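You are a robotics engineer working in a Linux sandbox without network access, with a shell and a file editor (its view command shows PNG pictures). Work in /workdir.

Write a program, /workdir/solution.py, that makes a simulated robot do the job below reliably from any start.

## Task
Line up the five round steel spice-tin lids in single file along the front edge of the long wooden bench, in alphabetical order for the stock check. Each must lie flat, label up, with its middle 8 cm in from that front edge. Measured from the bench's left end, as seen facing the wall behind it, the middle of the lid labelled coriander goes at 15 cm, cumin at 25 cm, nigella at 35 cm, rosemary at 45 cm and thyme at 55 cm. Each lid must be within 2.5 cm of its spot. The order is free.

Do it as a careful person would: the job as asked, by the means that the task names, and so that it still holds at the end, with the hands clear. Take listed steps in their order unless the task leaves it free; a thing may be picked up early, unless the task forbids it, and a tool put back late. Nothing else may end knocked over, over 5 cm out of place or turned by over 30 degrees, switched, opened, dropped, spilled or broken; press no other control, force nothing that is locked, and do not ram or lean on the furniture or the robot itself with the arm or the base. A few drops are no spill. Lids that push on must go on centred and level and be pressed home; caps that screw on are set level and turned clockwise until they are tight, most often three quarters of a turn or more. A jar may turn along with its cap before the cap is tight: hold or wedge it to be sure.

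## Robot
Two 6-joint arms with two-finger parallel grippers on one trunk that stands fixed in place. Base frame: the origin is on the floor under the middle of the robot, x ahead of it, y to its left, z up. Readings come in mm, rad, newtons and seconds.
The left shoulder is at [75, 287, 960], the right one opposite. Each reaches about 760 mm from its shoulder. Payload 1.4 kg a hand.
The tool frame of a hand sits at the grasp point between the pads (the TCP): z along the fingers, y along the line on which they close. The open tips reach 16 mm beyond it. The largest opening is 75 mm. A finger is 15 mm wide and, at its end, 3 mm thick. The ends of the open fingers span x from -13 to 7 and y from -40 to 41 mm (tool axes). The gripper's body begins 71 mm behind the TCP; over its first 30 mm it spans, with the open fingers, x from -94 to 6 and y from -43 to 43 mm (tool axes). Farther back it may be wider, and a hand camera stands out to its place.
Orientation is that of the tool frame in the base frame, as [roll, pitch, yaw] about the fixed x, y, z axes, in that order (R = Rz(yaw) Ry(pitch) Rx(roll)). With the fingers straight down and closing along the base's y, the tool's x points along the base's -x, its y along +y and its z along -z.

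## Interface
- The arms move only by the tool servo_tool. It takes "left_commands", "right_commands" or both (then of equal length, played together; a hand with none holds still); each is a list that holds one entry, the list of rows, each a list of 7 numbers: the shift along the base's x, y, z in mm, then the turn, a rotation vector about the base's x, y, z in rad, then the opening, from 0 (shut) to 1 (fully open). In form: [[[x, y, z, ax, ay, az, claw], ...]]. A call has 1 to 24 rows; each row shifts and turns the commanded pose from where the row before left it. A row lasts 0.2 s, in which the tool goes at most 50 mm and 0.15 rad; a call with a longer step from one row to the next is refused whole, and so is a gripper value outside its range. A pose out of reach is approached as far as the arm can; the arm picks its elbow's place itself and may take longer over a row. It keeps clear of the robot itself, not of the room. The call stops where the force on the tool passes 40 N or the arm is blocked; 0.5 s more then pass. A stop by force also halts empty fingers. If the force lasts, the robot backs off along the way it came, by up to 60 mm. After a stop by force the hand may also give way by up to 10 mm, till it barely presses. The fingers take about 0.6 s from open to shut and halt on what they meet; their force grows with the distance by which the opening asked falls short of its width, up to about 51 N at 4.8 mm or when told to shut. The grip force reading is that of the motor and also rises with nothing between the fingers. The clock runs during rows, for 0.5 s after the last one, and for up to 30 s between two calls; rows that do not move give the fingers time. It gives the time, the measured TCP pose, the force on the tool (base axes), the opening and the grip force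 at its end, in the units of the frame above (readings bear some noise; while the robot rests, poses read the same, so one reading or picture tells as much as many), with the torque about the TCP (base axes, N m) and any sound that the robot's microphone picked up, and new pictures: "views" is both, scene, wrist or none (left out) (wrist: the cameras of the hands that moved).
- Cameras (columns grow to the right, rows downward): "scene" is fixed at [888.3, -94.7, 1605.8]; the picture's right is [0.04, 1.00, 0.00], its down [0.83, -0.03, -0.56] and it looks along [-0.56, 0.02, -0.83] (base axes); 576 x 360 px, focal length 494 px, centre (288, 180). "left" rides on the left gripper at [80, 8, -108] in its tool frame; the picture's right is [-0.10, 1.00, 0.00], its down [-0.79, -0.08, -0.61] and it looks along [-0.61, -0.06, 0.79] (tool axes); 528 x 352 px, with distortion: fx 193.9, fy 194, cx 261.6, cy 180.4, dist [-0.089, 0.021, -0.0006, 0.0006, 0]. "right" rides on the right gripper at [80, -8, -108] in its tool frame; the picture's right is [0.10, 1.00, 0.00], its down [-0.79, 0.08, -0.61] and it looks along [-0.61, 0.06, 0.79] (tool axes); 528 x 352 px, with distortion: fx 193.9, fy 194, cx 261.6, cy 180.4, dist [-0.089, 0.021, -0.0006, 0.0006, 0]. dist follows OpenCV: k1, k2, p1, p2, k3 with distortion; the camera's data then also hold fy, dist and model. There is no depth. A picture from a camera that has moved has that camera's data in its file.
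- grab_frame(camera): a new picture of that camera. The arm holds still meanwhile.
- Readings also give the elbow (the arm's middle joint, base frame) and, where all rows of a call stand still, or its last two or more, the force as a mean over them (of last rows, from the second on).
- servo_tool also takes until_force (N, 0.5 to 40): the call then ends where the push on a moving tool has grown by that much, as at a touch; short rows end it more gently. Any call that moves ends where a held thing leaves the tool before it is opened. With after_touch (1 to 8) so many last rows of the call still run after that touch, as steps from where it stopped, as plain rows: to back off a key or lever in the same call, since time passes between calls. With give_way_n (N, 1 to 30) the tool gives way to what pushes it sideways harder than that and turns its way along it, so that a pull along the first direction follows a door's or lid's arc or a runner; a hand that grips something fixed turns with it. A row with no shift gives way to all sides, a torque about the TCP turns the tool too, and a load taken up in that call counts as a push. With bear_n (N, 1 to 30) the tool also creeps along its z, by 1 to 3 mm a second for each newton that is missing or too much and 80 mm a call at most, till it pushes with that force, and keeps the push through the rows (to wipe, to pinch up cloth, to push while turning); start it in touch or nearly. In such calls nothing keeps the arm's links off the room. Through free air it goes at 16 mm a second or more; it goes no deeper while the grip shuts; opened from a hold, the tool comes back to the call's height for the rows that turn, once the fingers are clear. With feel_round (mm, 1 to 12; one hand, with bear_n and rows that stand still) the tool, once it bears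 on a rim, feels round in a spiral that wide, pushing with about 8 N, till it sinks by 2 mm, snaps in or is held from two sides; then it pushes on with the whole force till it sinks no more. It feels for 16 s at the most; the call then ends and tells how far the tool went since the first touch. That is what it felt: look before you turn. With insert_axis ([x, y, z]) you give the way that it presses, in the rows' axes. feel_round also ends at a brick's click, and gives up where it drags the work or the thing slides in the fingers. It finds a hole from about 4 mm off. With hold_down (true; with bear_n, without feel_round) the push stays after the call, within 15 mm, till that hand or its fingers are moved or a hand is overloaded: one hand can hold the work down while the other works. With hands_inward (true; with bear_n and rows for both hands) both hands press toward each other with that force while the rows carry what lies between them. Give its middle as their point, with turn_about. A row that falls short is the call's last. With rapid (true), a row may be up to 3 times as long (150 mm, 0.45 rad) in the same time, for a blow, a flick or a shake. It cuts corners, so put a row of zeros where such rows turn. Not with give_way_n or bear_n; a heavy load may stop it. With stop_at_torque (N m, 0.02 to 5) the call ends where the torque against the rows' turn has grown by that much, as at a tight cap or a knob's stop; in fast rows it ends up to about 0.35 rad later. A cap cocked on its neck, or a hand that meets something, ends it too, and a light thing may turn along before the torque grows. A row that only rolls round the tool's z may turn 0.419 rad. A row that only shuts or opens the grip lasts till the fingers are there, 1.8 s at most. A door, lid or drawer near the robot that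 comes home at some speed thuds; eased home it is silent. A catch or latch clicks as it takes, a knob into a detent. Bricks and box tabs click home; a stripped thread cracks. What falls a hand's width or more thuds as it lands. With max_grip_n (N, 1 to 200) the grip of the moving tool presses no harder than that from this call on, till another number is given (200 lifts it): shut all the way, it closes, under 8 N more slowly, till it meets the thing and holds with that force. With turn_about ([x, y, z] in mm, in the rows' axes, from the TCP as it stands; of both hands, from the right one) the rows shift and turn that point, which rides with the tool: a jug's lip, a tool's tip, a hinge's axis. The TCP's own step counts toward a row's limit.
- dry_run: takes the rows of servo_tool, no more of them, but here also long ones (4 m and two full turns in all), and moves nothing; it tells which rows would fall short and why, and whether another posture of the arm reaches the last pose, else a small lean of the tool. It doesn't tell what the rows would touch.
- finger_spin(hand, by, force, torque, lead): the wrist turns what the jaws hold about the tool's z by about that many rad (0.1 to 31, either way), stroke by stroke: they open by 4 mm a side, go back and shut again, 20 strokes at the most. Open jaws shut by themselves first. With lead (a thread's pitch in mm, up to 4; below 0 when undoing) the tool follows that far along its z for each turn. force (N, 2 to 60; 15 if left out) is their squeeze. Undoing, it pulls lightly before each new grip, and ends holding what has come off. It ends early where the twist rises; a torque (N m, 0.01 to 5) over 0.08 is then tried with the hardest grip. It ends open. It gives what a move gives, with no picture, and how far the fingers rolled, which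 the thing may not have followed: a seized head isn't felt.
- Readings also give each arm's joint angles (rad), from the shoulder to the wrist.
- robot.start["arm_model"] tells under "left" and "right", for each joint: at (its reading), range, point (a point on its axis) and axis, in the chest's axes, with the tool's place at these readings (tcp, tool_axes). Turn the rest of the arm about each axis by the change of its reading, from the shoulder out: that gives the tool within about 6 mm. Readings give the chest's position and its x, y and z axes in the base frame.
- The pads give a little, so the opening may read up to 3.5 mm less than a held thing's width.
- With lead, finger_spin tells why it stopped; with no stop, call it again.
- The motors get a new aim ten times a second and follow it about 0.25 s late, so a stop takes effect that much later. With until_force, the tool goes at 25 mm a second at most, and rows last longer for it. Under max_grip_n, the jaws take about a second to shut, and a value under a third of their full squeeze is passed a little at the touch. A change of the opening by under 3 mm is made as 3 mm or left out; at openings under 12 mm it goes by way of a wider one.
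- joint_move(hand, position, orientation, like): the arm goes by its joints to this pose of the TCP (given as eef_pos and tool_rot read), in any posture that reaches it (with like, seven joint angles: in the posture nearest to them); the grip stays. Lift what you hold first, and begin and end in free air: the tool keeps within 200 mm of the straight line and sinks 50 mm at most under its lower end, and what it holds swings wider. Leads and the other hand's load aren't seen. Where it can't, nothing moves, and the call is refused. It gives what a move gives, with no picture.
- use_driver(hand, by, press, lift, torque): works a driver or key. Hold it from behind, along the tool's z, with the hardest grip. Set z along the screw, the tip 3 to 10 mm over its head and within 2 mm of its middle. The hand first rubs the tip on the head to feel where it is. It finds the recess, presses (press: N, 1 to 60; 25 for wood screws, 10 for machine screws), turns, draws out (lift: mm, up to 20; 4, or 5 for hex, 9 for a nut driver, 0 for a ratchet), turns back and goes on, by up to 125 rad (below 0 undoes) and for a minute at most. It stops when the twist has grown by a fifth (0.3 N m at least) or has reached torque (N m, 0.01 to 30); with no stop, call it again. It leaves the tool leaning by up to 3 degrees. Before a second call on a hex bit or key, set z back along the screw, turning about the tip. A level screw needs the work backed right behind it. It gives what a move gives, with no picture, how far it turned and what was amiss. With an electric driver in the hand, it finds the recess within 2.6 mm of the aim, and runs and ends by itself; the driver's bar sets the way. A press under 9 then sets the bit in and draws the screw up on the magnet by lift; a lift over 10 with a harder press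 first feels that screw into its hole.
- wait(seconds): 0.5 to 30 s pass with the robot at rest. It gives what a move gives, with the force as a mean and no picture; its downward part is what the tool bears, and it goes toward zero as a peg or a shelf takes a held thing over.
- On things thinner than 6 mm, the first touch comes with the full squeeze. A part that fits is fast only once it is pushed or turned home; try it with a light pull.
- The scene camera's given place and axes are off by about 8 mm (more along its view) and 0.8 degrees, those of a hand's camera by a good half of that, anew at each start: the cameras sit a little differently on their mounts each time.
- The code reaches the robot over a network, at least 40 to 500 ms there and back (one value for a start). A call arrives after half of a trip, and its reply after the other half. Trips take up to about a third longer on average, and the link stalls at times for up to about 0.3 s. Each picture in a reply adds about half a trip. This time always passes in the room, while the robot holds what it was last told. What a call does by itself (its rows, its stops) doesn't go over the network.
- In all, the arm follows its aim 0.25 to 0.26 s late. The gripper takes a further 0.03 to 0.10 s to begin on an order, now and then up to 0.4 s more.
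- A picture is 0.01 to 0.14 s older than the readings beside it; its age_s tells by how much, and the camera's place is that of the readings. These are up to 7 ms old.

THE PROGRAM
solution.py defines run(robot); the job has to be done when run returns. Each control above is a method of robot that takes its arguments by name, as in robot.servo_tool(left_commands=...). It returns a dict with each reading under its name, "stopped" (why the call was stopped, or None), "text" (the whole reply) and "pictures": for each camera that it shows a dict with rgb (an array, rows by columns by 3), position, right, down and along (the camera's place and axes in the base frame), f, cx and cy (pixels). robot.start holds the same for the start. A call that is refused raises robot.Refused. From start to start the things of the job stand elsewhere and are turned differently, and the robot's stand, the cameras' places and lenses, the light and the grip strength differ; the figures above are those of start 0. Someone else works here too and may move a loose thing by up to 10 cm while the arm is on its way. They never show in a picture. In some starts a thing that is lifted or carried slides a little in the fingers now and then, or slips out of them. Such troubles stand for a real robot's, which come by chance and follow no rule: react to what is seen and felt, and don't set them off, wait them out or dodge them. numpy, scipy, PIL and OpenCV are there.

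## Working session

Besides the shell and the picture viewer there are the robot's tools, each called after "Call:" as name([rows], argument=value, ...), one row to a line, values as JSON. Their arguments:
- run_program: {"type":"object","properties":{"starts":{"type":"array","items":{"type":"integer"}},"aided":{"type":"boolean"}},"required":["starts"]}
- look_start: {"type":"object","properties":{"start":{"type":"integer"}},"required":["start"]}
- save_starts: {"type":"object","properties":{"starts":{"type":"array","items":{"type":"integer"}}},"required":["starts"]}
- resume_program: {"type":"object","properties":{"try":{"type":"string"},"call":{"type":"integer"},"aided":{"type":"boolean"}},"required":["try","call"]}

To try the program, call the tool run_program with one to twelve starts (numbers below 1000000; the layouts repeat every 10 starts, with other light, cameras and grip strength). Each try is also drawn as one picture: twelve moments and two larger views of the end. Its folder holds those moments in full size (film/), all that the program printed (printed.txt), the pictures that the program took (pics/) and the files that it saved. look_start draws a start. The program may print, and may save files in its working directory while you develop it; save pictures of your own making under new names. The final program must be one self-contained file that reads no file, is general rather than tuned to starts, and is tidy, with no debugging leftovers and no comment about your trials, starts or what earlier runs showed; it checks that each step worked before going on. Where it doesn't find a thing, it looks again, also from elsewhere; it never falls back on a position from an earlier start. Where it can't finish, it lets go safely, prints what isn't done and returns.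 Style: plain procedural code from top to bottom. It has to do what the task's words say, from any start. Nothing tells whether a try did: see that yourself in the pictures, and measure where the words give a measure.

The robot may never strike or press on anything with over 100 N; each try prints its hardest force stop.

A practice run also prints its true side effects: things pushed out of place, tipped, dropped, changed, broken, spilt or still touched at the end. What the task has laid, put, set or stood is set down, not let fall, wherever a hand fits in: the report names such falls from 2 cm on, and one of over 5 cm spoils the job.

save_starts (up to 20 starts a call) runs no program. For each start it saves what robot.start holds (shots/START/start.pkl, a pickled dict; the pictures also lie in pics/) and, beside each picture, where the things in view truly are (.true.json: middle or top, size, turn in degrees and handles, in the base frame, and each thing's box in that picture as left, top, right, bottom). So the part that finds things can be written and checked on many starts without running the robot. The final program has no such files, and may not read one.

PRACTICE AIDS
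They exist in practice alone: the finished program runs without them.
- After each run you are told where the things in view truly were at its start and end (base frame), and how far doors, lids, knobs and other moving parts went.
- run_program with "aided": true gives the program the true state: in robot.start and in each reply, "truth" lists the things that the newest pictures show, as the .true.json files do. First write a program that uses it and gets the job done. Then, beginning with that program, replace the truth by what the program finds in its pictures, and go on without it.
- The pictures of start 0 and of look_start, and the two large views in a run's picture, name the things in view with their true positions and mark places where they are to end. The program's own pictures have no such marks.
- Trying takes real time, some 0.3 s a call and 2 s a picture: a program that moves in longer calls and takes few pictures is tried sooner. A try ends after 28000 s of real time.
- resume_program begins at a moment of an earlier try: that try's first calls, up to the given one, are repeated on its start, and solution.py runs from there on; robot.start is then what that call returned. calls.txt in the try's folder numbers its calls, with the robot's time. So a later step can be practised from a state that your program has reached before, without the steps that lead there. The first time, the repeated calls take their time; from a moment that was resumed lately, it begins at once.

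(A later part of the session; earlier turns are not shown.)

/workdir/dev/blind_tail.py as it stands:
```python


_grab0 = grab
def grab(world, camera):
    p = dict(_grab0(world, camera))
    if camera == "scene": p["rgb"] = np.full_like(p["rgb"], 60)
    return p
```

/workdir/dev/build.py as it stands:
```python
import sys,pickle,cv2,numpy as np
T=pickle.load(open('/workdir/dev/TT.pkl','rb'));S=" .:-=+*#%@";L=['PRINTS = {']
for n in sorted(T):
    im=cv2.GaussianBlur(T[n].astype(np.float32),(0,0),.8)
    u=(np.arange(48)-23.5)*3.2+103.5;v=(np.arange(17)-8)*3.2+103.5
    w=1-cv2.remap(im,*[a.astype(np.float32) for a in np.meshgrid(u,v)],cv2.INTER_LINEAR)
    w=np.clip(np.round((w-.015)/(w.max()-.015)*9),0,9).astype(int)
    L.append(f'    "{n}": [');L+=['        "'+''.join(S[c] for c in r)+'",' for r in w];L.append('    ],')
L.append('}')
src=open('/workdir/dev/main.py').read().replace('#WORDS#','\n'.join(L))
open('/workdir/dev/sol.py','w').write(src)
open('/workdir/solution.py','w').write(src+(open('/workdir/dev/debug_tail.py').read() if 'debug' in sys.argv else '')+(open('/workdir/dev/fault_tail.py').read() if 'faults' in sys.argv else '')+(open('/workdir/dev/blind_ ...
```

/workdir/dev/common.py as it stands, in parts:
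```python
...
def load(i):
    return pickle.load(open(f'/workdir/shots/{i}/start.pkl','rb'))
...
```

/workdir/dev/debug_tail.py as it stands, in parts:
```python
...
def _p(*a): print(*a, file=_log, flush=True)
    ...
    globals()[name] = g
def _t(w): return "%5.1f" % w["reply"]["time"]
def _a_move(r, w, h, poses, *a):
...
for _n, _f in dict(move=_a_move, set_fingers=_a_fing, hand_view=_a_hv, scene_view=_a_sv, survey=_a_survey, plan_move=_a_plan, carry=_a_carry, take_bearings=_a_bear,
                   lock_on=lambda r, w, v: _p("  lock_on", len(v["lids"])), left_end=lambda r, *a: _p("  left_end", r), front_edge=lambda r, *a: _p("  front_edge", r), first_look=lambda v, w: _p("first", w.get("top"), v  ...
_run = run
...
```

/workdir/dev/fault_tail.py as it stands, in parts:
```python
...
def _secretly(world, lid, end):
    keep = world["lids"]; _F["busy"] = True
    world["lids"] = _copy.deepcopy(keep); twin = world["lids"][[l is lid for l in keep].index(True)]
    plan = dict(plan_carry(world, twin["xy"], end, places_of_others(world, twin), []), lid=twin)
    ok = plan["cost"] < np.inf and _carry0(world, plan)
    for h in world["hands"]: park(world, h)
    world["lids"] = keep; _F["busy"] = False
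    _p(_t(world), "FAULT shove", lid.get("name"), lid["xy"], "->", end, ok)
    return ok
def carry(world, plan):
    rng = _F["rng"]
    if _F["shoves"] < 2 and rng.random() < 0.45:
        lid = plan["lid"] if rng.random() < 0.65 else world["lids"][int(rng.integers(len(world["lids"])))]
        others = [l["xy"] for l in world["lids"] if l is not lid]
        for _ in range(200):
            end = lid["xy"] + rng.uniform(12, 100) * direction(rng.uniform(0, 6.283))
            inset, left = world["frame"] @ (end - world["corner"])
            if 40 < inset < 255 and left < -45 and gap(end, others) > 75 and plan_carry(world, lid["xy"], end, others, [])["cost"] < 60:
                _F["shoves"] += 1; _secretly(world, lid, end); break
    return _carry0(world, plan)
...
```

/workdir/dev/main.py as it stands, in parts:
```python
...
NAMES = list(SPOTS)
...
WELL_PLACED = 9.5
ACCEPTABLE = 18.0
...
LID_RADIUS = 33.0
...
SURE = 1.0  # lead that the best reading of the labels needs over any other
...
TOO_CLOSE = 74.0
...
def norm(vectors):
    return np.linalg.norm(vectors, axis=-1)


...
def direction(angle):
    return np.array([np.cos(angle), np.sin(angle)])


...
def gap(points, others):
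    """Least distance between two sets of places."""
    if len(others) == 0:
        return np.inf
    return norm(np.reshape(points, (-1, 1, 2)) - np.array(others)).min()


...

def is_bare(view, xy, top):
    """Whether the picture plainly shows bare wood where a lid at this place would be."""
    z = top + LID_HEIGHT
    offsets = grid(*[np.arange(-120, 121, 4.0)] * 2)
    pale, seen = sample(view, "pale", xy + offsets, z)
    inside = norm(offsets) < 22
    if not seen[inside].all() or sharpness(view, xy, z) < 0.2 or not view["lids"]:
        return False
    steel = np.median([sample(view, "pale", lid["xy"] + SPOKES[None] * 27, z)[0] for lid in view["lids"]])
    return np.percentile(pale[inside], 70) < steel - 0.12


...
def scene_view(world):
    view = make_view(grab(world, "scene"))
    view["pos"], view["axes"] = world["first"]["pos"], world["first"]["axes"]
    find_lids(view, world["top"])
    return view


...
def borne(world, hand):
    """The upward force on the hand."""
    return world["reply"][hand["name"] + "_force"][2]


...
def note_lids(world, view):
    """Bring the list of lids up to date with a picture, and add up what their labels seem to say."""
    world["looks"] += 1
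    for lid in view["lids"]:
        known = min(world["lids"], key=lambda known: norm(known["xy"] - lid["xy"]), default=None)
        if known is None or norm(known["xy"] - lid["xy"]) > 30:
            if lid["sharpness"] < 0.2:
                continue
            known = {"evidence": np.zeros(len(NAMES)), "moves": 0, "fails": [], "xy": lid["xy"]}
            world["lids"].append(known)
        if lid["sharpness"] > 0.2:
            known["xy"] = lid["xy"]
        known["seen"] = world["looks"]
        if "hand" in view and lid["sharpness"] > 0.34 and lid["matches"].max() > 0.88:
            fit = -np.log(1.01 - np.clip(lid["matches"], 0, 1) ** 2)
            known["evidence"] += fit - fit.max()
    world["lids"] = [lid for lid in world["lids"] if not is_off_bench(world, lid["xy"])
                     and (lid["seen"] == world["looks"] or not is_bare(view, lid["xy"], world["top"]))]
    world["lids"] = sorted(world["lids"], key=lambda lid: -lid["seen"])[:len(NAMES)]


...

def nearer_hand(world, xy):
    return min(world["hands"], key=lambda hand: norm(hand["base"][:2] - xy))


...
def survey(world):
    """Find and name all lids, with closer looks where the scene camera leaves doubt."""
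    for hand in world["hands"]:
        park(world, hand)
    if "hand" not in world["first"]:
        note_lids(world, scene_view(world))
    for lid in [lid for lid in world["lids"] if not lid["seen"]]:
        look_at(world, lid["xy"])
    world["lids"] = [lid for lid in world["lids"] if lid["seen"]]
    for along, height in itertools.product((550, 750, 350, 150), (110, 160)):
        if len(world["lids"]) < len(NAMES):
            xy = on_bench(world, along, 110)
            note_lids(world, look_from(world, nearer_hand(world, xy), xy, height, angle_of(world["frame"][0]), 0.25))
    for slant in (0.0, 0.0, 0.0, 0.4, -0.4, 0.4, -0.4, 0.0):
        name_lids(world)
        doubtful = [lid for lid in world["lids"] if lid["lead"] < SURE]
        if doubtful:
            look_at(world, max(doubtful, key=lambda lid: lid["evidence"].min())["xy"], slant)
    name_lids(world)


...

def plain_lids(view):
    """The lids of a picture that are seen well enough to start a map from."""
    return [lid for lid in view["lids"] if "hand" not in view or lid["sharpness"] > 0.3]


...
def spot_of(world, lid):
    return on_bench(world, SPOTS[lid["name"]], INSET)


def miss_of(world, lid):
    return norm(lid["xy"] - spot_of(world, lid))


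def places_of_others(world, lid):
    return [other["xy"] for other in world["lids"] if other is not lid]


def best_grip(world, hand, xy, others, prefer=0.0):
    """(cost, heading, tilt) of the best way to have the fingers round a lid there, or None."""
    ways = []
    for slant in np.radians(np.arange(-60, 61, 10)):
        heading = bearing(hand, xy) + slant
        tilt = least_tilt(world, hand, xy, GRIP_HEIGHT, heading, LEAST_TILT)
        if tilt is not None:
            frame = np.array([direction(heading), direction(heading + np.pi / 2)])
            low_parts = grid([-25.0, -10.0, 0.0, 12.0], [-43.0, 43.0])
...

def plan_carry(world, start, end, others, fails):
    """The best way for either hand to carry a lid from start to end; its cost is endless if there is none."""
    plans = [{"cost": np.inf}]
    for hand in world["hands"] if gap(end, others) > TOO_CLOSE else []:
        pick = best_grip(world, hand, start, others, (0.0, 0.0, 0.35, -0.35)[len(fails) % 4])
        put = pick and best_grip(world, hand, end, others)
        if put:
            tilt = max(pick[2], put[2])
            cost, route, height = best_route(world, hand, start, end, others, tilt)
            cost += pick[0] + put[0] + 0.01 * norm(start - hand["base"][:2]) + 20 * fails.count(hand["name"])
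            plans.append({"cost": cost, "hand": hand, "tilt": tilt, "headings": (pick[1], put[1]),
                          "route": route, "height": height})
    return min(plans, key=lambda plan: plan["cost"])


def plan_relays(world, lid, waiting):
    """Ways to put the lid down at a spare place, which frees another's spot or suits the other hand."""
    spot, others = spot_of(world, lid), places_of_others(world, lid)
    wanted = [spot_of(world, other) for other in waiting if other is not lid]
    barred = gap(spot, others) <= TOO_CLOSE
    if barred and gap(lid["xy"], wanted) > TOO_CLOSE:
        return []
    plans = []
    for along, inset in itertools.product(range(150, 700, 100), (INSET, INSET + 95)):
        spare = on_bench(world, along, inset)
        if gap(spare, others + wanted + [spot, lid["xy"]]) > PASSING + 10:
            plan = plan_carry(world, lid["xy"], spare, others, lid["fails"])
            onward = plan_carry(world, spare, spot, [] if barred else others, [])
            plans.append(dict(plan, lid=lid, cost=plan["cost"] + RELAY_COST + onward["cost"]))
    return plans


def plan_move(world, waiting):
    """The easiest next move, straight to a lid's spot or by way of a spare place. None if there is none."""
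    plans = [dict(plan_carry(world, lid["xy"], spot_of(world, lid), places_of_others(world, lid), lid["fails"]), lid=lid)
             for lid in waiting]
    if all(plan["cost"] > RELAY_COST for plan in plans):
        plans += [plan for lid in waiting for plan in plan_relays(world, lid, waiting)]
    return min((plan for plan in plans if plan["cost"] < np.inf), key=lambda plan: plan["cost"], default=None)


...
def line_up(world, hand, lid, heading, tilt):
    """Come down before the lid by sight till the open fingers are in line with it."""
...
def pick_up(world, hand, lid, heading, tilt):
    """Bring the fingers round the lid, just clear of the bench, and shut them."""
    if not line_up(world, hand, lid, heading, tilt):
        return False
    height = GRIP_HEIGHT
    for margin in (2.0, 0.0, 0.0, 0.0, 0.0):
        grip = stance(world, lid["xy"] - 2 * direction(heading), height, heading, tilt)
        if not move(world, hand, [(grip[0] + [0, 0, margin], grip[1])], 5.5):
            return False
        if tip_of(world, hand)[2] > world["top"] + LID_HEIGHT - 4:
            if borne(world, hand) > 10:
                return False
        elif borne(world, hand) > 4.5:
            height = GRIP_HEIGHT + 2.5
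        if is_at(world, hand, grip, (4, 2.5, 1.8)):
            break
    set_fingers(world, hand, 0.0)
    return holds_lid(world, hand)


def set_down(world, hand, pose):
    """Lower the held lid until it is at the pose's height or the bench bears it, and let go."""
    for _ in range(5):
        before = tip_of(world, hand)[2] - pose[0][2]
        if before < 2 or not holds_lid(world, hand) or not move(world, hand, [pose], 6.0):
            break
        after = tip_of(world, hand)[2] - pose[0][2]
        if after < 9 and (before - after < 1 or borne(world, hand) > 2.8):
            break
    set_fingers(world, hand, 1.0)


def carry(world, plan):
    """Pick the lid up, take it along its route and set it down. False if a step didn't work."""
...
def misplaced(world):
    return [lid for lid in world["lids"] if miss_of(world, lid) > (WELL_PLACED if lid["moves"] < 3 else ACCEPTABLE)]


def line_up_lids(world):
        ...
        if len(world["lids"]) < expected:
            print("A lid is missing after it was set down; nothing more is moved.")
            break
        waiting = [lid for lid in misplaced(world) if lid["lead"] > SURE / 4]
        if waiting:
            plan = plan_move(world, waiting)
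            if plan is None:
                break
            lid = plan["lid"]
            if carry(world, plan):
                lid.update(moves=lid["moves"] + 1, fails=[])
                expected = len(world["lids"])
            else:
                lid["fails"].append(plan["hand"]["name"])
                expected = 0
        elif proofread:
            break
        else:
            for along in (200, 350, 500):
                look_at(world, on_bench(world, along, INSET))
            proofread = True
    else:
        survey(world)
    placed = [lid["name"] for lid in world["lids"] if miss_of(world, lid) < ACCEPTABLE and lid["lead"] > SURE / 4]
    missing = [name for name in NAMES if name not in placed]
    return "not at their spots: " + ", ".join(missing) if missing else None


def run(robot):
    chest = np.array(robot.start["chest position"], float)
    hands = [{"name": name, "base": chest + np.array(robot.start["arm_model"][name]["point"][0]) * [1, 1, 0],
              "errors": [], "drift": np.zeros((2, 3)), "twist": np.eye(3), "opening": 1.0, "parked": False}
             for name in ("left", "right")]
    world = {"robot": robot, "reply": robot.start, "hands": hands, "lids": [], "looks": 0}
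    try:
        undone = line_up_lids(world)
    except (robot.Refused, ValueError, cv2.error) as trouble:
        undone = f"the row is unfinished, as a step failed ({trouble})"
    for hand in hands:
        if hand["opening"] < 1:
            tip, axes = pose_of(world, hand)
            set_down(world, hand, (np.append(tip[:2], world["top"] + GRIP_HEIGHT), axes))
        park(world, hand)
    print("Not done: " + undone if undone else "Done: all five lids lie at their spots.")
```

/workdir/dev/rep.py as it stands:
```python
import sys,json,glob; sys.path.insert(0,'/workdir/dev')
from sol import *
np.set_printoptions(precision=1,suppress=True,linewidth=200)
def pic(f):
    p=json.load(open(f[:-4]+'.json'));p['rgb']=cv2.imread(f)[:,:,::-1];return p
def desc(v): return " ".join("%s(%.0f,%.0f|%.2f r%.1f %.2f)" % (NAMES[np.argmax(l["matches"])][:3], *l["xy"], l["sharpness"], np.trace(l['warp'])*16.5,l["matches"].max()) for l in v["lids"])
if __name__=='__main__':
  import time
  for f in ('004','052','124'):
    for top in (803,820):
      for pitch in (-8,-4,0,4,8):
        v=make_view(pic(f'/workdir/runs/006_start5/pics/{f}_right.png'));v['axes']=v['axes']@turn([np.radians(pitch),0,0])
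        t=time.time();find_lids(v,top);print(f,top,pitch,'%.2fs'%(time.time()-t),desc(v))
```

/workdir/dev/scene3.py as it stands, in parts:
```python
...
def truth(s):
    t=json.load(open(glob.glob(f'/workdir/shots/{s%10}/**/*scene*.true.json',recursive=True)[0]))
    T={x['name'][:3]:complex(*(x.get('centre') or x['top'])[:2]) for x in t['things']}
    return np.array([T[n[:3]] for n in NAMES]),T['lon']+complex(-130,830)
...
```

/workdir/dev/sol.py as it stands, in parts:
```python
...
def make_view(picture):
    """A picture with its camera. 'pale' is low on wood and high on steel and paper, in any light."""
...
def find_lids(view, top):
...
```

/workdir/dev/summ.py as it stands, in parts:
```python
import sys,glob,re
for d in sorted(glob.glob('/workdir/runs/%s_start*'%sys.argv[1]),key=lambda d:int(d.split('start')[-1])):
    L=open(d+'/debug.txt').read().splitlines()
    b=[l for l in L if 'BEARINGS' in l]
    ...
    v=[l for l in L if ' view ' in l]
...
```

View /workdir/runs/024_start139/film.png

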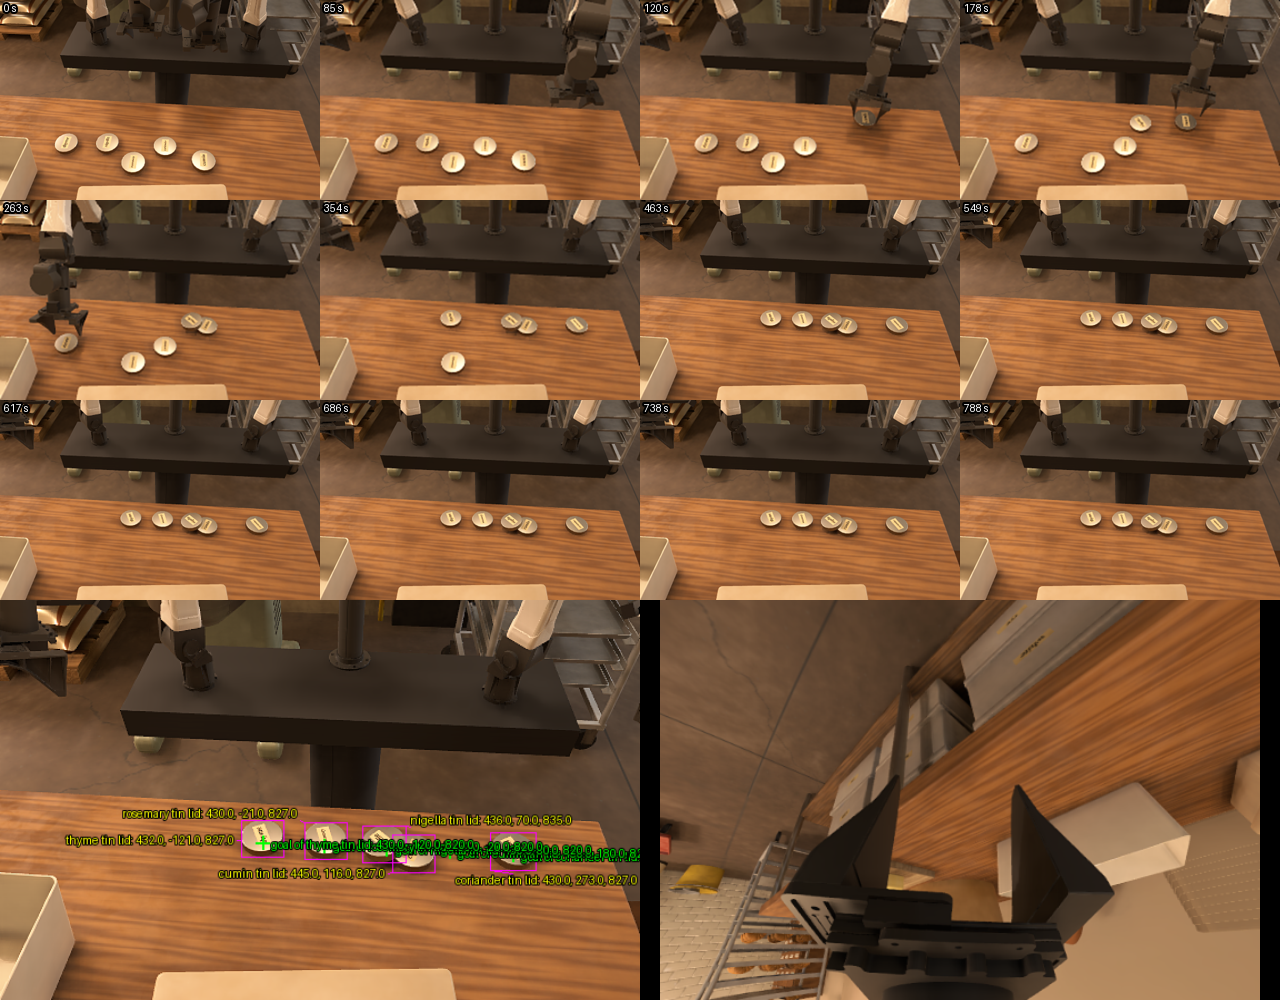

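```bash
cd /workdir; python3 - <<'E'
p='dev/main.py';s=open(p).read()
def R(a,b):
    global s
    assert s.count(a)==1,(a,s.count(a))
    s=s.replace(a,b)
R('''known = {"evidence": np.zeros(len(NAMES)), "moves": 0, "fails": [], "xy": lid["xy"]}''','''known = {"evidence": np.zeros(len(NAMES)), "xy": lid["xy"]}''')
R('''def nearer_hand(world, xy):''','''def have_shifted(world, places):
    """Whether a fresh scene picture shows bare wood at one of the lids' places, or a lid elsewhere."""
    if "hand" in world["first"]:
        return False
    view = scene_view(world)
    return (any(is_bare(view, xy, world["top"]) for xy in places)
            or any(gap(lid["xy"], places) > 12 and lid["sharpness"] > 0.2 for lid in view["lids"]))


def nearer_hand(world, xy):''')
R('''def miss_of(world, lid):
    return norm(lid["xy"] - spot_of(world, lid))


def places_of_others(world, lid):
    return [other["xy"] for other in world["lids"] if other is not lid]
''','''def places_of_others(world, lid):
    return [other["xy"] for other in world["lids"] if other is not lid]


def overlaps(world, lid):
    """Whether the lid lies partly on or under another."""
    return gap(lid["xy"], places_of_others(world, lid)) < 2 * LID_RADIUS - 5


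def is_placed(world, lid, allowed):
    return norm(lid["xy"] - spot_of(world, lid)) < allowed and not overlaps(world, lid)
''')
R('''def plan_carry(world, start, end, others, fails):
    """The best way for either hand to carry a lid from start to end; its cost is endless if there is none."""''','''def plan_carry(world, start, end, others, fails):
    """The best way for either hand to carry a lid from start to end; its cost is endless if there is none.

    fails lists the hands that have just tried in vain, so that the next try is a different one.
    """''')
R('''    if barred and gap(lid["xy"], wanted) > TOO_CLOSE:
        return []''','''    if barred and gap(lid["xy"], wanted) > TOO_CLOSE and not overlaps(world, lid):
        return []''')
R('''others, lid["fails"])
            onward''','''others, world["fails"][lid["name"]])
            onward''')
R('''    plans = [dict(plan_carry(world, lid["xy"], spot_of(world, lid), places_of_others(world, lid), lid["fails"]), lid=lid)
             for lid in waiting]''','''    plans = [dict(plan_carry(world, lid["xy"], spot_of(world, lid), places_of_others(world, lid),
                             world["fails"][lid["name"]]), lid=lid) for lid in waiting]''')
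R('''    """Bring the fingers round the lid, just clear of the bench, and shut them."""
    if not line_up(world, hand, lid, heading, tilt):
        return False
''','''    """Bring the fingers round the lid, just clear of the bench, and shut them, if all still lies as planned."""
    places = [known["xy"] for known in world["lids"]]
    if not line_up(world, hand, lid, heading, tilt):
        return False
    if len(world["fails"][lid["name"]]) < 2 and have_shifted(world, places):
        return False
''')
R('''        if after < 9 and (before - after < 1 or borne(world, hand) > 2.8):''','''        if borne(world, hand) > 10 or after < 9 and (before - after < 1 or borne(world, hand) > 2.8):''')
R('''    return [lid for lid in world["lids"] if miss_of(world, lid) > (WELL_PLACED if lid["moves"] < 3 else ACCEPTABLE)]''','''    return [lid for lid in world["lids"]
            if not is_placed(world, lid, WELL_PLACED if world["moves"][lid["name"]] < 3 else ACCEPTABLE)]''')
R('''            lid = plan["lid"]
            if carry(world, plan):
                lid.update(moves=lid["moves"] + 1, fails=[])
                expected = len(world["lids"])
            else:
                lid["fails"].append(plan["hand"]["name"])
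                expected = 0
''','''            name = plan["lid"]["name"]
            if carry(world, plan):
                world["moves"][name] += 1
                world["fails"][name], expected = [], len(world["lids"])
            else:
                world["fails"][name].append(plan["hand"]["name"])
                expected = 0
''')
R('''if miss_of(world, lid) < ACCEPTABLE and lid["lead"] > SURE / 4]''','''if is_placed(world, lid, ACCEPTABLE) and lid["lead"] > SURE / 4]''')
R('''"lids": [], "looks": 0}''','''"lids": [], "looks": 0,
             "moves": dict.fromkeys(NAMES, 0), "fails": {name: [] for name in NAMES}}''')
open(p,'w').write(s)
p='dev/debug_tail.py';s=open(p).read()
R('def _t(w)','def miss_of(w, l): return norm(l["xy"] - spot_of(w, l))\ndef _t(w)')
R('front_edge=lambda','have_shifted=lambda r, *a: _p("  have_shifted", r), front_edge=lambda')
open(p,'w').write(s)
E
python3 dev/build.py debug; python3 -c "import ast;ast.parse(open('solution.py').read())"; grep -n 'miss_of\|\["moves"\]\|\["fails"\]' dev/main.py; awk 'length>120' dev/main.py
```

```text
913:            plan = plan_carry(world, lid["xy"], spare, others, world["fails"][lid["name"]])
922:                             world["fails"][lid["name"]]), lid=lid) for lid in waiting]
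953:    if len(world["fails"][lid["name"]]) < 2 and have_shifted(world, places):
1008:            if not is_placed(world, lid, WELL_PLACED if world["moves"][lid["name"]] < 3 else ACCEPTABLE)]
1028:                world["moves"][name] += 1
1029:                world["fails"][name], expected = [], len(world["lids"])
1031:                world["fails"][name].append(plan["hand"]["name"])
```

Call:
run_program(starts=[42,43,44,45,46,47,49,51,52,53,58,60])

```text
start 42: the program ran to its end; ended at 342 s after 128 calls; force stops 0; side effects: none; picture: runs/025_start42/film.png
truly, at the start (base frame, mm): coriander tin lid middle [580.0, 155.0, 827.0], turned 180.0 degrees; long bench top [530.0, -450.0, 820.0], turned -180.0 degrees; cumin tin lid middle [620.0, 265.0, 827.0], turned 180.0 degrees; nigella tin lid middle [580.0, -15.0, 827.0], turned 180.0 degrees; rosemary tin lid middle [640.0, 70.0, 827.0], turned 180.0 degrees; thyme tin lid middle [590.0, -135.0, 827.0], turned 180.0 degrees
truly, at the end (base frame, mm): coriander tin lid middle [482.0, 230.0, 827.0], turned -170.0 degrees; long bench top [530.0, -450.0, 820.0], turned -180.0 degrees; cumin tin lid middle [483.0, 131.0, 827.0], turned 162.0 degrees; nigella tin lid middle [481.0, 29.0, 827.0], turned -170.0 degrees; rosemary tin lid middle [481.0, -71.0, 827.0], turned 158.0 degrees; thyme tin lid middle [478.0, -170.0, 827.0], turned 180.0 degrees
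Done: all five lids lie at their spots.

start 43: the program ran to its end; ended at 423 s after 145 calls; force stops 0; side effects: none; picture: runs/025_start43/film.png
truly, at the start (base frame, mm): coriander tin lid middle [530.0, 193.0, 827.0], turned 180.0 degrees; long bench top [480.0, -400.0, 820.0], turned 180.0 degrees; cumin tin lid middle [570.0, 303.0, 827.0], turned 180.0 degrees; nigella tin lid middle [530.0, 23.0, 827.0], turned 180.0 degrees; rosemary tin lid middle [590.0, 108.0, 827.0], turned 180.0 degrees; thyme tin lid middle [540.0, -97.0, 827.0], turned 180.0 degrees
truly, at the end (base frame, mm): coriander tin lid middle [432.0, 281.0, 827.0], turned 167.0 degrees; long bench top [480.0, -400.0, 820.0], turned 180.0 degrees; cumin tin lid middle [429.0, 179.0, 827.0], turned 162.0 degrees; nigella tin lid middle [430.0, 80.0, 827.0], turned -180.0 degrees; rosemary tin lid middle [429.0, -16.0, 827.0], turned 139.0 degrees; thyme tin lid middle [429.0, -117.0, 827.0], turned -176.0 degrees
Done: all five lids lie at their spots.

start 44: the program ran to its end; ended at 330 s after 116 calls; force stops 0; side effects: none; picture: runs/025_start44/film.png
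truly, at the start (base frame, mm): coriander tin lid middle [530.0, -15.0, 827.0], turned 180.0 degrees; long bench top [480.0, -450.0, 820.0], turned 180.0 degrees; cumin tin lid middle [570.0, 95.0, 827.0], turned 180.0 degrees; nigella tin lid middle [530.0, -185.0, 827.0], turned 180.0 degrees; rosemary tin lid middle [590.0, -100.0, 827.0], turned 180.0 degrees; thyme tin lid middle [540.0, -305.0, 827.0], turned 180.0 degrees
truly, at the end (base frame, mm): coriander tin lid middle [428.0, 234.0, 827.0], turned -156.0 degrees; long bench top [480.0, -450.0, 820.0], turned 180.0 degrees; cumin tin lid middle [429.0, 135.0, 827.0], turned 177.0 degrees; nigella tin lid middle [433.0, 33.0, 827.0], turned -152.0 degrees; rosemary tin lid middle [431.0, -67.0, 827.0], turned -167.0 degrees; thyme tin lid middle [432.0, -169.0, 827.0], turned -160.0 degrees
Done: all five lids lie at their spots.

start 45: the program ran to its end; ended at 298 s after 122 calls; force stops 0; side effects: none; picture: runs/025_start45/film.png
truly, at the start (base frame, mm): coriander tin lid middle [530.0, 237.0, 827.0], turned 180.0 degrees; long bench top [480.0, -400.0, 820.0], turned -180.0 degrees; cumin tin lid middle [570.0, 347.0, 827.0], turned 180.0 degrees; nigella tin lid middle [530.0, 67.0, 827.0], turned 180.0 degrees; rosemary tin lid middle [590.0, 152.0, 827.0], turned 180.0 degrees; thyme tin lid middle [540.0, -53.0, 827.0], turned 180.0 degrees
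truly, at the end (base frame, mm): coriander tin lid middle [429.0, 280.0, 827.0], turned -176.0 degrees; long bench top [480.0, -400.0, 820.0], turned -180.0 degrees; cumin tin lid middle [429.0, 177.0, 827.0], turned 157.0 degrees; nigella tin lid middle [430.0, 80.0, 827.0], turned 176.0 degrees; rosemary tin lid middle [426.0, -22.0, 827.0], turned 155.0 degrees; thyme tin lid middle [428.0, -118.0, 827.0], turned 178.0 degrees
Done: all five lids lie at their spots.

start 46: the program ran to its end; ended at 329 s after 127 calls; force stops 0; side effects: none; picture: runs/025_start46/film.png
truly, at the start (base frame, mm): coriander tin lid middle [580.0, 55.0, 827.0], turned 180.0 degrees; long bench top [530.0, -450.0, 820.0], turned 180.0 degrees; cumin tin lid middle [620.0, 165.0, 827.0], turned 180.0 degrees; nigella tin lid middle [580.0, -115.0, 827.0], turned 180.0 degrees; rosemary tin lid middle [640.0, -30.0, 827.0], turned 180.0 degrees; thyme tin lid middle [590.0, -235.0, 827.0], turned 180.0 degrees
truly, at the end (base frame, mm): coriander tin lid middle [477.0, 231.0, 827.0], turned -165.0 degrees; long bench top [530.0, -450.0, 820.0], turned 180.0 degrees; cumin tin lid middle [480.0, 130.0, 827.0], turned 172.0 degrees; nigella tin lid middle [481.0, 34.0, 827.0], turned -161.0 degrees; rosemary tin lid middle [478.0, -71.0, 827.0], turned -176.0 degrees; thyme tin lid middle [479.0, -171.0, 827.0], turned -170.0 degrees
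Done: all five lids lie at their spots.

start 47: the program ran to its end; ended at 340 s after 109 calls; force stops 0; side effects: none; picture: runs/025_start47/film.png
truly, at the start (base frame, mm): coriander tin lid middle [530.0, 270.0, 827.0], turned 180.0 degrees; long bench top [480.0, -400.0, 820.0], turned 180.0 degrees; cumin tin lid middle [570.0, 380.0, 827.0], turned 180.0 degrees; nigella tin lid middle [530.0, 100.0, 827.0], turned 180.0 degrees; rosemary tin lid middle [590.0, 185.0, 827.0], turned 180.0 degrees; thyme tin lid middle [540.0, -20.0, 827.0], turned 180.0 degrees
truly, at the end (base frame, mm): coriander tin lid middle [430.0, 278.0, 827.0], turned -179.0 degrees; long bench top [480.0, -400.0, 820.0], turned 180.0 degrees; cumin tin lid middle [429.0, 181.0, 827.0], turned 151.0 degrees; nigella tin lid middle [429.0, 83.0, 827.0], turned 173.0 degrees; rosemary tin lid middle [432.0, -19.0, 827.0], turned 151.0 degrees; thyme tin lid middle [427.0, -116.0, 827.0], turned 177.0 degrees
Done: all five lids lie at their spots.

start 49: the program ran to its end; ended at 420 s after 160 calls; force stops 0; side effects: none; picture: runs/025_start49/film.png
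truly, at the start (base frame, mm): coriander tin lid middle [530.0, -7.0, 827.0], turned 180.0 degrees; long bench top [480.0, -400.0, 820.0], turned 180.0 degrees; cumin tin lid middle [570.0, 103.0, 827.0], turned 180.0 degrees; nigella tin lid middle [530.0, -177.0, 827.0], turned 180.0 degrees; rosemary tin lid middle [590.0, -92.0, 827.0], turned 180.0 degrees; thyme tin lid middle [540.0, -297.0, 827.0], turned 180.0 degrees
truly, at the end (base frame, mm): coriander tin lid middle [434.0, 279.0, 827.0], turned -149.0 degrees; long bench top [480.0, -400.0, 820.0], turned 180.0 degrees; cumin tin lid middle [433.0, 178.0, 827.0], turned -166.0 degrees; nigella tin lid middle [432.0, 72.0, 827.0], turned -150.0 degrees; rosemary tin lid middle [432.0, -25.0, 827.0], turned -164.0 degrees; thyme tin lid middle [432.0, -126.0, 827.0], turned -156.0 degrees
Done: all five lids lie at their spots.

start 51: the program ran to its end; ended at 360 s after 117 calls; force stops 0; side effects: none; picture: runs/025_start51/film.png
truly, at the start (base frame, mm): coriander tin lid middle [580.0, 79.0, 827.0], turned 180.0 degrees; long bench top [530.0, -450.0, 820.0], turned 180.0 degrees; cumin tin lid middle [620.0, 189.0, 827.0], turned 180.0 degrees; nigella tin lid middle [580.0, -91.0, 827.0], turned 180.0 degrees; rosemary tin lid middle [640.0, -6.0, 827.0], turned 180.0 degrees; thyme tin lid middle [590.0, -211.0, 827.0], turned 180.0 degrees
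truly, at the end (base frame, mm): coriander tin lid middle [480.0, 230.0, 827.0], turned -167.0 degrees; long bench top [530.0, -450.0, 820.0], turned 180.0 degrees; cumin tin lid middle [479.0, 131.0, 827.0], turned 169.0 degrees; nigella tin lid middle [480.0, 28.0, 827.0], turned -164.0 degrees; rosemary tin lid middle [482.0, -68.0, 827.0], turned -169.0 degrees; thyme tin lid middle [478.0, -168.0, 827.0], turned -172.0 degrees
Done: all five lids lie at their spots.

start 52: the program ran to its end; ended at 321 s after 121 calls; force stops 0; side effects: none; picture: runs/025_start52/film.png
truly, at the start (base frame, mm): coriander tin lid middle [580.0, 155.0, 827.0], turned 180.0 degrees; long bench top [530.0, -450.0, 820.0], turned -180.0 degrees; cumin tin lid middle [620.0, 265.0, 827.0], turned 180.0 degrees; nigella tin lid middle [580.0, -15.0, 827.0], turned 180.0 degrees; rosemary tin lid middle [640.0, 70.0, 827.0], turned 180.0 degrees; thyme tin lid middle [590.0, -135.0, 827.0], turned 180.0 degrees
truly, at the end (base frame, mm): coriander tin lid middle [478.0, 229.0, 827.0], turned -174.0 degrees; long bench top [530.0, -450.0, 820.0], turned -180.0 degrees; cumin tin lid middle [481.0, 131.0, 827.0], turned 161.0 degrees; nigella tin lid middle [480.0, 27.0, 827.0], turned -170.0 degrees; rosemary tin lid middle [483.0, -70.0, 827.0], turned 160.0 degrees; thyme tin lid middle [478.0, -172.0, 827.0], turned 179.0 degrees
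Done: all five lids lie at their spots.

start 53: the program ran to its end; ended at 303 s after 116 calls; force stops 0; side effects: none; picture: runs/025_start53/film.png
truly, at the start (base frame, mm): coriander tin lid middle [530.0, 193.0, 827.0], turned 180.0 degrees; long bench top [480.0, -400.0, 820.0], turned -180.0 degrees; cumin tin lid middle [570.0, 303.0, 827.0], turned 180.0 degrees; nigella tin lid middle [530.0, 23.0, 827.0], turned 180.0 degrees; rosemary tin lid middle [590.0, 108.0, 827.0], turned 180.0 degrees; thyme tin lid middle [540.0, -97.0, 827.0], turned 180.0 degrees
truly, at the end (base frame, mm): coriander tin lid middle [429.0, 281.0, 827.0], turned -170.0 degrees; long bench top [480.0, -400.0, 820.0], turned -180.0 degrees; cumin tin lid middle [430.0, 177.0, 827.0], turned 162.0 degrees; nigella tin lid middle [431.0, 80.0, 827.0], turned -180.0 degrees; rosemary tin lid middle [432.0, -21.0, 827.0], turned 159.0 degrees; thyme tin lid middle [432.0, -120.0, 827.0], turned -177.0 degrees
Done: all five lids lie at their spots.

start 58: the program ran to its end; ended at 386 s after 137 calls; force stops 0; side effects: none; picture: runs/025_start58/film.png
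truly, at the start (base frame, mm): coriander tin lid middle [530.0, -125.0, 827.0], turned 180.0 degrees; long bench top [480.0, -500.0, 820.0], turned 180.0 degrees; cumin tin lid middle [570.0, -15.0, 827.0], turned 180.0 degrees; nigella tin lid middle [530.0, -295.0, 827.0], turned 180.0 degrees; rosemary tin lid middle [590.0, -210.0, 827.0], turned 180.0 degrees; thyme tin lid middle [540.0, -415.0, 827.0], turned 180.0 degrees
truly, at the end (base frame, mm): coriander tin lid middle [428.0, 179.0, 827.0], turned -156.0 degrees; long bench top [480.0, -500.0, 820.0], turned 180.0 degrees; cumin tin lid middle [429.0, 79.0, 827.0], turned -162.0 degrees; nigella tin lid middle [432.0, -23.0, 827.0], turned -144.0 degrees; rosemary tin lid middle [430.0, -125.0, 827.0], turned -165.0 degrees; thyme tin lid middle [431.0, -225.0, 827.0], turned -155.0 degrees
Done: all five lids lie at their spots.

start 60: the program ran to its end; ended at 340 s after 125 calls; force stops 0; side effects: none; picture: runs/025_start60/film.png
truly, at the start (base frame, mm): coriander tin lid middle [530.0, -57.0, 827.0], turned 180.0 degrees; long bench top [480.0, -450.0, 820.0], turned 180.0 degrees; cumin tin lid middle [570.0, 53.0, 827.0], turned 180.0 degrees; nigella tin lid middle [530.0, -227.0, 827.0], turned 180.0 degrees; rosemary tin lid middle [590.0, -142.0, 827.0], turned 180.0 degrees; thyme tin lid middle [540.0, -347.0, 827.0], turned 180.0 degrees
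truly, at the end (base frame, mm): coriander tin lid middle [424.0, 234.0, 827.0], turned -153.0 degrees; long bench top [480.0, -450.0, 820.0], turned 180.0 degrees; cumin tin lid middle [423.0, 132.0, 827.0], turned -179.0 degrees; nigella tin lid middle [432.0, 40.0, 827.0], turned -147.0 degrees; rosemary tin lid middle [428.0, -68.0, 827.0], turned -165.0 degrees; thyme tin lid middle [431.0, -166.0, 827.0], turned -155.0 degrees
Done: all five lids lie at their spots.
```

```bash
cd /workdir; python3 dev/summ.py 025 | cut -d'|' -f2,3; grep -c "have_shifted False" runs/025_*/debug.txt | cut -d: -f2 | tr '\n' ' '; echo; for d in runs/025_*; do grep -q "CARRY.*False" $d/debug.txt && { echo "== $d"; grep -B4 "CARRY.*False" $d/debug.txt | grep -v "fingers" | sed 's/tipcam[^]]*]//' | cut -c1-210; }; done
```

```text
 cor thy nig cum ros | views 20 links0 0 links1 5 stops 0
 cor! thy nig ros! cum cor! ros! cor ros | views 28 links0 0 links1 2 stops 0
 cum nig thy ros cor | views 19 links0 0 links1 0 stops 0
 cor nig thy cum ros | views 19 links0 0 links1 5 stops 0
 thy nig cor cum ros | views 20 links0 0 links1 3 stops 0
 cor nig thy ros cum | views 18 links0 0 links1 3 stops 0
 cum! nig thy cum cor cor ros | views 25 links0 0 links1 2 stops 0
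 thy nig cor cum ros | views 20 links0 0 links1 3 stops 0
 cor thy nig cum ros | views 19 links0 0 links1 3 stops 0
 cor thy nig cum ros | views 20 links0 0 links1 2 stops 0
 cum nig thy cor cor ros | views 23 links0 0 links1 3 stops 0
 cum nig thy cor ros | views 22 links0 0 links1 3 stops 0
5 3 5 5 5 5 6 5 5 5 6 5 
== runs/025_start43
 96.0   view l links 3 shift [-0.7  0.9  4.1] twist [-0.7 -1.7 -1.2]  cor(533,195|0.51 0.96 0.92) nig(532,25|0.24 0.94 0.88) cum(572,306|0.37 0.94 0.83)
 96.0   scene ros(591,109|0.31 0.93 0.92) nig(531,24|0.28 0.92 0.90) cor(573,305|0.37 0.91 0.90) ros(541,-94|0.25 0.91 0.91) cum(394,8|0.25 0.80 0.73)
  have_shifted True
104.7 CARRY coriander False
--
215.9   view l links 2 shift [-2.7 -3.4  2.8] twist [-0.5 -2.1 -0.3]  ros(591,110|0.52 0.96 0.91) cor(532,195|1.49 0.97 0.84)
215.9   scene cor(531,194|0.32 0.92 0.92) cor(573,306|0.37 0.91 0.91) cum(427,87|0.28 0.69 0.62) cum(523,50|0.28 0.75 0.71)
  have_shifted True
223.2 CARRY rosemary False
--
283.7   view l links 2 shift [-0.9 -1.1  3.6] twist [-0.7 -1.9  0. ]  cor(532,196|0.51 0.96 0.93) cum(431,183|1.87 0.98 0.77)
283.7   scene ros(591,109|0.31 0.93 0.92) ros(429,-114|0.23 0.93 0.92) cum(397,7|0.25 0.76 0.68) cor(529,199|0.32 0.68 0.66) cor(426,184|0.30 0.72 0.69)
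  have_shifted True
290.1 CARRY coriander False
--
307.7   view l links 2 shift [-2.8 -3.5  2.4] twist [-0.4 -2.2 -0.3]  ros(590,110|0.53 0.97 0.92) cor(532,195|1.54 0.97 0.84)
307.7   scene cor(431,183|0.30 0.93 0.93) cor(531,194|0.32 0.92 0.92) cum(476,-104|0.24 0.71 0.63) cum(524,49|0.28 0.84 0.83) cum(427,87|0.28 0.67 0.60)
  have_shifted True
314.8 CARRY rosemary False
== runs/025_start49
106.5   view l links 2 shift [ 3.2 -0.2 -3.7] twist [ 1.5  2.1 -1.6]  cum(577,97|0.51 0.96 0.90) cor(535,-13|0.38 0.92 0.89)
106.5   scene nig(533,-182|0.50 0.94 0.86) ros(594,-97|0.48 0.93 0.91) cor(535,-11|0.39 0.92 0.88) cum(577,97|0.35 0.89 0.86) thy(465,270|0.25 0.69 0.67)
  have_shifted True
115.8 CARRY cumin False
```

```bash
cd /workdir; cat > dev/false2.py <<'E'
import sys,re; sys.path.insert(0,'/workdir/dev')
from scene3 import *
def feats(l): return (l['matches'].max(),l['share'],np.trace(l['warp'])*16.5,np.hypot((l['warp'][0,0]-l['warp'][1,1])/2,l['warp'][0,1])*33,l['sharpness'])
def one(d):
    s=int(d.split('start')[-1]);T,C=truth(s);G=C+80-1j*np.arange(150,551,100);P=np.concatenate([T,G]);out=[]
    L=open(d+'/debug.txt').read();top=float(re.search(r'BEARINGS True top ([\d.]+)',L)[1])
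    for k,f in enumerate(sorted(glob.glob(d+'/pics/*scene.png'))[2:]):
        v=make_view(pic(f));find_lids(v,top)
        for l in v['lids']: out.append((s,k,np.abs(P-complex(*l['xy'])).min()<26,*feats(l),*l['xy'],l['xy'][0]-C.real))
    return out
if __name__=='__main__':
    from multiprocessing import Pool
    with Pool(2) as Q: R=sum(Q.map(one,sorted(glob.glob('runs/025_*')+glob.glob('runs/022_start11*')+['runs/022_start32','runs/022_start36'])),[])
    pickle.dump(R,open('dev/false2.pkl','wb'))
    A=np.array(R,float);np.set_printoptions(precision=2)
    print('true n',(A[:,2]>0).sum());print(np.percentile(A[A[:,2]>0][:,3:8],[0,0.5,1,2,5,50,95,99,100],axis=0))
    print('false');print(A[A[:,2]==0][:,[0,1,3,4,5,6,7,10]])
    S=pickle.load(open('dev/scenes.pkl','rb'));B=np.array([feats(l) for r in S.values() for l in r['lids']]);print(np.percentile(B,[0,0.5,1,2,5,50,95,99,100],axis=0))
E
timeout 570 python3 dev/false2.py
```

```text
true n 898
[[ 0.67  0.58 28.39  0.01  0.23]
 [ 0.74  0.74 31.35  0.03  0.23]
 [ 0.77  0.77 31.88  0.05  0.23]
 [ 0.79  0.83 32.1   0.06  0.24]
 [ 0.81  0.94 32.27  0.1   0.26]
 [ 0.9   1.   33.14  0.51  0.38]
 [ 0.94  1.   33.98  1.03  0.53]
 [ 0.96  1.   34.62  1.83  0.57]
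 [ 0.97  1.   36.25  3.83  0.59]]
false
[[1103.      0.      0.91 ...    0.91    0.26  207.64]
 [1103.      0.      0.91 ...    0.86    0.31  194.9 ]
 [1103.      0.      0.84 ...    0.64    0.35  253.67]
 ...
 [  58.     13.      0.86 ...    0.6     0.41  120.72]
 [  58.     13.      0.84 ...    0.8     0.38  120.65]
 [  58.     13.      0.83 ...    0.85    0.36  120.67]]
[[ 0.7   0.69 32.04  0.    0.22]
 [ 0.76  0.82 32.34  0.03  0.24]
 [ 0.78  0.88 32.48  0.04  0.25]
 [ 0.8   0.94 32.68  0.06  0.26]
 [ 0.82  0.96 32.82  0.1   0.29]
 [ 0.9   1.   33.01  0.33  0.45]
 [ 0.95  1.   33.14  0.64  0.56]
 [ 0.97  1.   33.22  0.79  0.6 ]
 [ 0.98  1.   33.78  1.61  0.62]]
```

```bash
cd /workdir; python3 - <<'E'
import pickle,numpy as np,sys
sys.path.insert(0,'dev')
from scene3 import truth
A=np.array(pickle.load(open('dev/false2.pkl','rb')),float)
# residual to nearest true place, with looser gate (nominal camera pose)
D=[]
for r in A:
    T,C=truth(int(r[0]));P=np.concatenate([T,C+80-1j*np.arange(150,551,100)]);D.append(np.abs(P-complex(r[8],r[9])).min())
D=np.array(D)
round_=(np.abs(A[:,5]-33)<2)&(A[:,6]<2)&(A[:,4]>0.85)
print('far ones',(D>38).sum(),'round among them',(round_&(D>38)).sum(),'| near ones',(D<=38).sum(),'not round',(~round_&(D<=38)).sum())
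for r,d in zip(A[D>38],D[D>38]): print('%d/%d m%.2f sh%.2f r%.1f ov%.1f in%.0f d%.0f'%(r[0],r[1],*r[3:7],r[10],d),end=' | ')
E
```

```text
far ones 65 round among them 52 | near ones 977 not round 27
43/1 m0.80 sh0.86 r27.1 ov0.1 in48 d38 | 43/7 m0.80 sh0.86 r29.5 ov0.1 in129 d50 | 43/13 m0.70 sh0.82 r31.0 ov0.1 in130 d51 | 46/5 m0.71 sh0.56 r32.7 ov1.3 in153 d83 | 46/9 m0.79 sh0.56 r29.8 ov3.0 in167 d50 | 49/1 m0.71 sh0.86 r27.4 ov0.0 in88 d54 | 49/8 m0.93 sh1.00 r35.6 ov1.7 in69 d42 | 49/10 m0.93 sh1.00 r35.7 ov1.6 in69 d42 | 49/10 m0.91 sh1.00 r34.3 ov0.2 in71 d44 | 49/11 m0.95 sh1.00 r34.2 ov0.1 in67 d45 | 49/11 m0.88 sh0.96 r36.5 ov1.3 in72 d41 | 49/12 m0.93 sh1.00 r35.7 ov1.6 in69 d42 | 49/12 m0.91 sh1.00 r34.5 ov0.1 in67 d53 | 49/13 m0.94 sh1.00 r34.2 ov0.2 in67 d45 | 49/13 m0.90 sh1.00 r34.5 ov0.1 in67 d53 | 49/14 m0.93 sh1.00 r35.7 ov1.6 in69 d42 | 49/14 m0.91 sh1.00 r34.4 ov0.1 in67 d53 | 49/15 m0.93 sh1.00 r35.7 ov1.6 in69 d42 | 49/15 m0.91 sh1.00 r34.4 ov0.1 in67 d53 | 53/9 m0.68 sh0.60 r32.4 ov3.6 in229 d53 | 58/0 m0.95 sh1.00 r32.7 ov0.9 in258 d39 | 58/0 m0.94 sh1.00 r32.9 ov0.8 in218 d39 | 58/1 m0.93 sh1.00 r32.5 ov1.2 in259 d39 | 58/1 m0.94 sh0.96 r33.0 ov0.9 in218 d39 | 58/2 m0.93 sh1.00 r32.8 ov0.9 in218 d39 | 58/2 m0.86 sh0.98 r32.9 ov0.7 in121 d42 | 58/3 m0.93 sh1.00 r32.8 ov0.9 in218 d39 | 58/3 m0.87 sh1.00 r32.7 ov0.5 in121 d42 | 58/4 m0.94 sh1.00 r32.9 ov0.9 in218 d39 | 58/4 m0.87 sh1.00 r32.7 ov0.9 in123 d44 | 58/4 m0.86 sh1.00 r32.9 ov0.6 in121 d42 | 58/5 m0.94 sh1.00 r32.9 ov0.9 in218 d39 | 58/5 m0.88 sh1.00 r32.8 ov0.7 in123 d44 | 58/5 m0.86 sh1.00 r32.8 ov0.4 in121 d42 | 58/6 m0.93 sh1.00 r32.9 ov0.9 in218 d39 | 58/6 m0.87 sh1.00 r32.7 ov0.7 in123 d44 | 58/6 m0.86 sh1.00 r32.8 ov0.7 in121 d42 | 58/6 m0.83 sh1.00 r33.1 ov1.0 in121 d42 | 58/7 m0.95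 sh0.94 r32.8 ov0.9 in219 d39 | 58/7 m0.84 sh1.00 r33.0 ov1.0 in121 d42 | 58/7 m0.88 sh0.96 r32.8 ov0.9 in121 d42 | 58/7 m0.88 sh0.88 r32.6 ov0.9 in123 d44 | 58/8 m0.88 sh1.00 r32.8 ov0.7 in123 d44 | 58/8 m0.86 sh1.00 r33.0 ov0.6 in121 d42 | 58/8 m0.83 sh1.00 r33.0 ov1.0 in121 d42 | 58/9 m0.88 sh1.00 r32.8 ov0.7 in123 d44 | 58/9 m0.84 sh1.00 r33.0 ov0.9 in121 d42 | 58/9 m0.88 sh0.96 r32.9 ov0.7 in121 d42 | 58/10 m0.94 sh1.00 r32.4 ov0.9 in121 d42 | 58/10 m0.88 sh1.00 r32.7 ov0.8 in123 d44 | 58/10 m0.86 sh1.00 r32.9 ov0.6 in121 d42 | 58/10 m0.82 sh1.00 r33.1 ov1.0 in121 d42 | 58/11 m0.94 sh1.00 r32.4 ov0.8 in121 d42 | 58/11 m0.88 sh1.00 r32.8 ov0.8 in123 d44 | 58/11 m0.86 sh1.00 r32.8 ov0.5 in121 d42 | 58/12 m0.93 sh0.98 r32.4 ov0.8 in121 d42 | 58/12 m0.87 sh1.00 r32.8 ov0.8 in123 d44 | 58/12 m0.87 sh1.00 r32.9 ov0.6 in121 d42 | 58/12 m0.84 sh1.00 r33.0 ov0.8 in121 d42 | 58/12 m0.83 sh1.00 r32.9 ov1.0 in121 d42 | 58/13 m0.94 sh1.00 r32.3 ov0.9 in121 d42 | 58/13 m0.88 sh1.00 r32.8 ov0.8 in123 d44 | 58/13 m0.86 sh1.00 r32.9 ov0.6 in121 d42 | 58/13 m0.84 sh1.00 r33.0 ov0.8 in121 d42 | 58/13 m0.83 sh1.00 r32.9 ov0.9 in121 d42 | 
```

```bash
cd /workdir; python3 - <<'E'
p='dev/main.py';s=open(p).read()
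def R(a,b,n=1):
    global s
    assert s.count(a)==n,(a,s.count(a))
    s=s.replace(a,b)
R('''def is_bare(view, xy, top):''','''def is_unmistakable(lid):
    """Whether rim and label leave no doubt that this is a lid, and not a patch on the robot or the like."""
    return lid["matches"].max() + lid["share"] > 1.75 and lid["sharpness"] > 0.2


def is_bare(view, xy, top):''')
R('''known = {"evidence": np.zeros(len(NAMES)), "xy": lid["xy"]}''','''known = {"evidence": np.zeros(len(NAMES)), "xy": lid["xy"], "certain": False}''')
R('''        known["seen"] = world["looks"]
''','''        known.update(seen=world["looks"], certain=known["certain"] or is_unmistakable(lid))
''')
R('''key=lambda lid: -lid["seen"])[:len(NAMES)]''','''key=lambda lid: (not lid["certain"], -lid["seen"]))[:len(NAMES)]''')
R('''> 12 and lid["sharpness"] > 0.2 for lid in view["lids"]))''','''> 12 and is_unmistakable(lid) for lid in view["lids"]))''')
R('''        if len(world["lids"]) < len(NAMES):
            xy = on_bench''','''        if sum(lid["certain"] for lid in world["lids"]) < len(NAMES):
            xy = on_bench''')
R('plain_lids','anchor_lids',4)
open(p,'w').write(s)
p='dev/fault_tail.py';s=open(p).read()
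R('''rng.random() < 0.65''','''rng.random() < 0.3''')
R('''lid.get("name"), lid["xy"]''','''lid.get("name"), lid["xy"]''')
R('''            end = lid["xy"] + rng.uniform(12, 100) * direction(rng.uniform(0, 6.283))
''','''            end = lid["xy"] + rng.uniform(12, 100) * direction(rng.uniform(0, 6.283))
            if lid is not plan["lid"] and _ < 150 and gap(end, plan["route"]) > 60: continue
''')
open(p,'w').write(s)
E
python3 dev/build.py debug faults; python3 -c "import ast;ast.parse(open('solution.py').read())"
```

```text
(no output)
```

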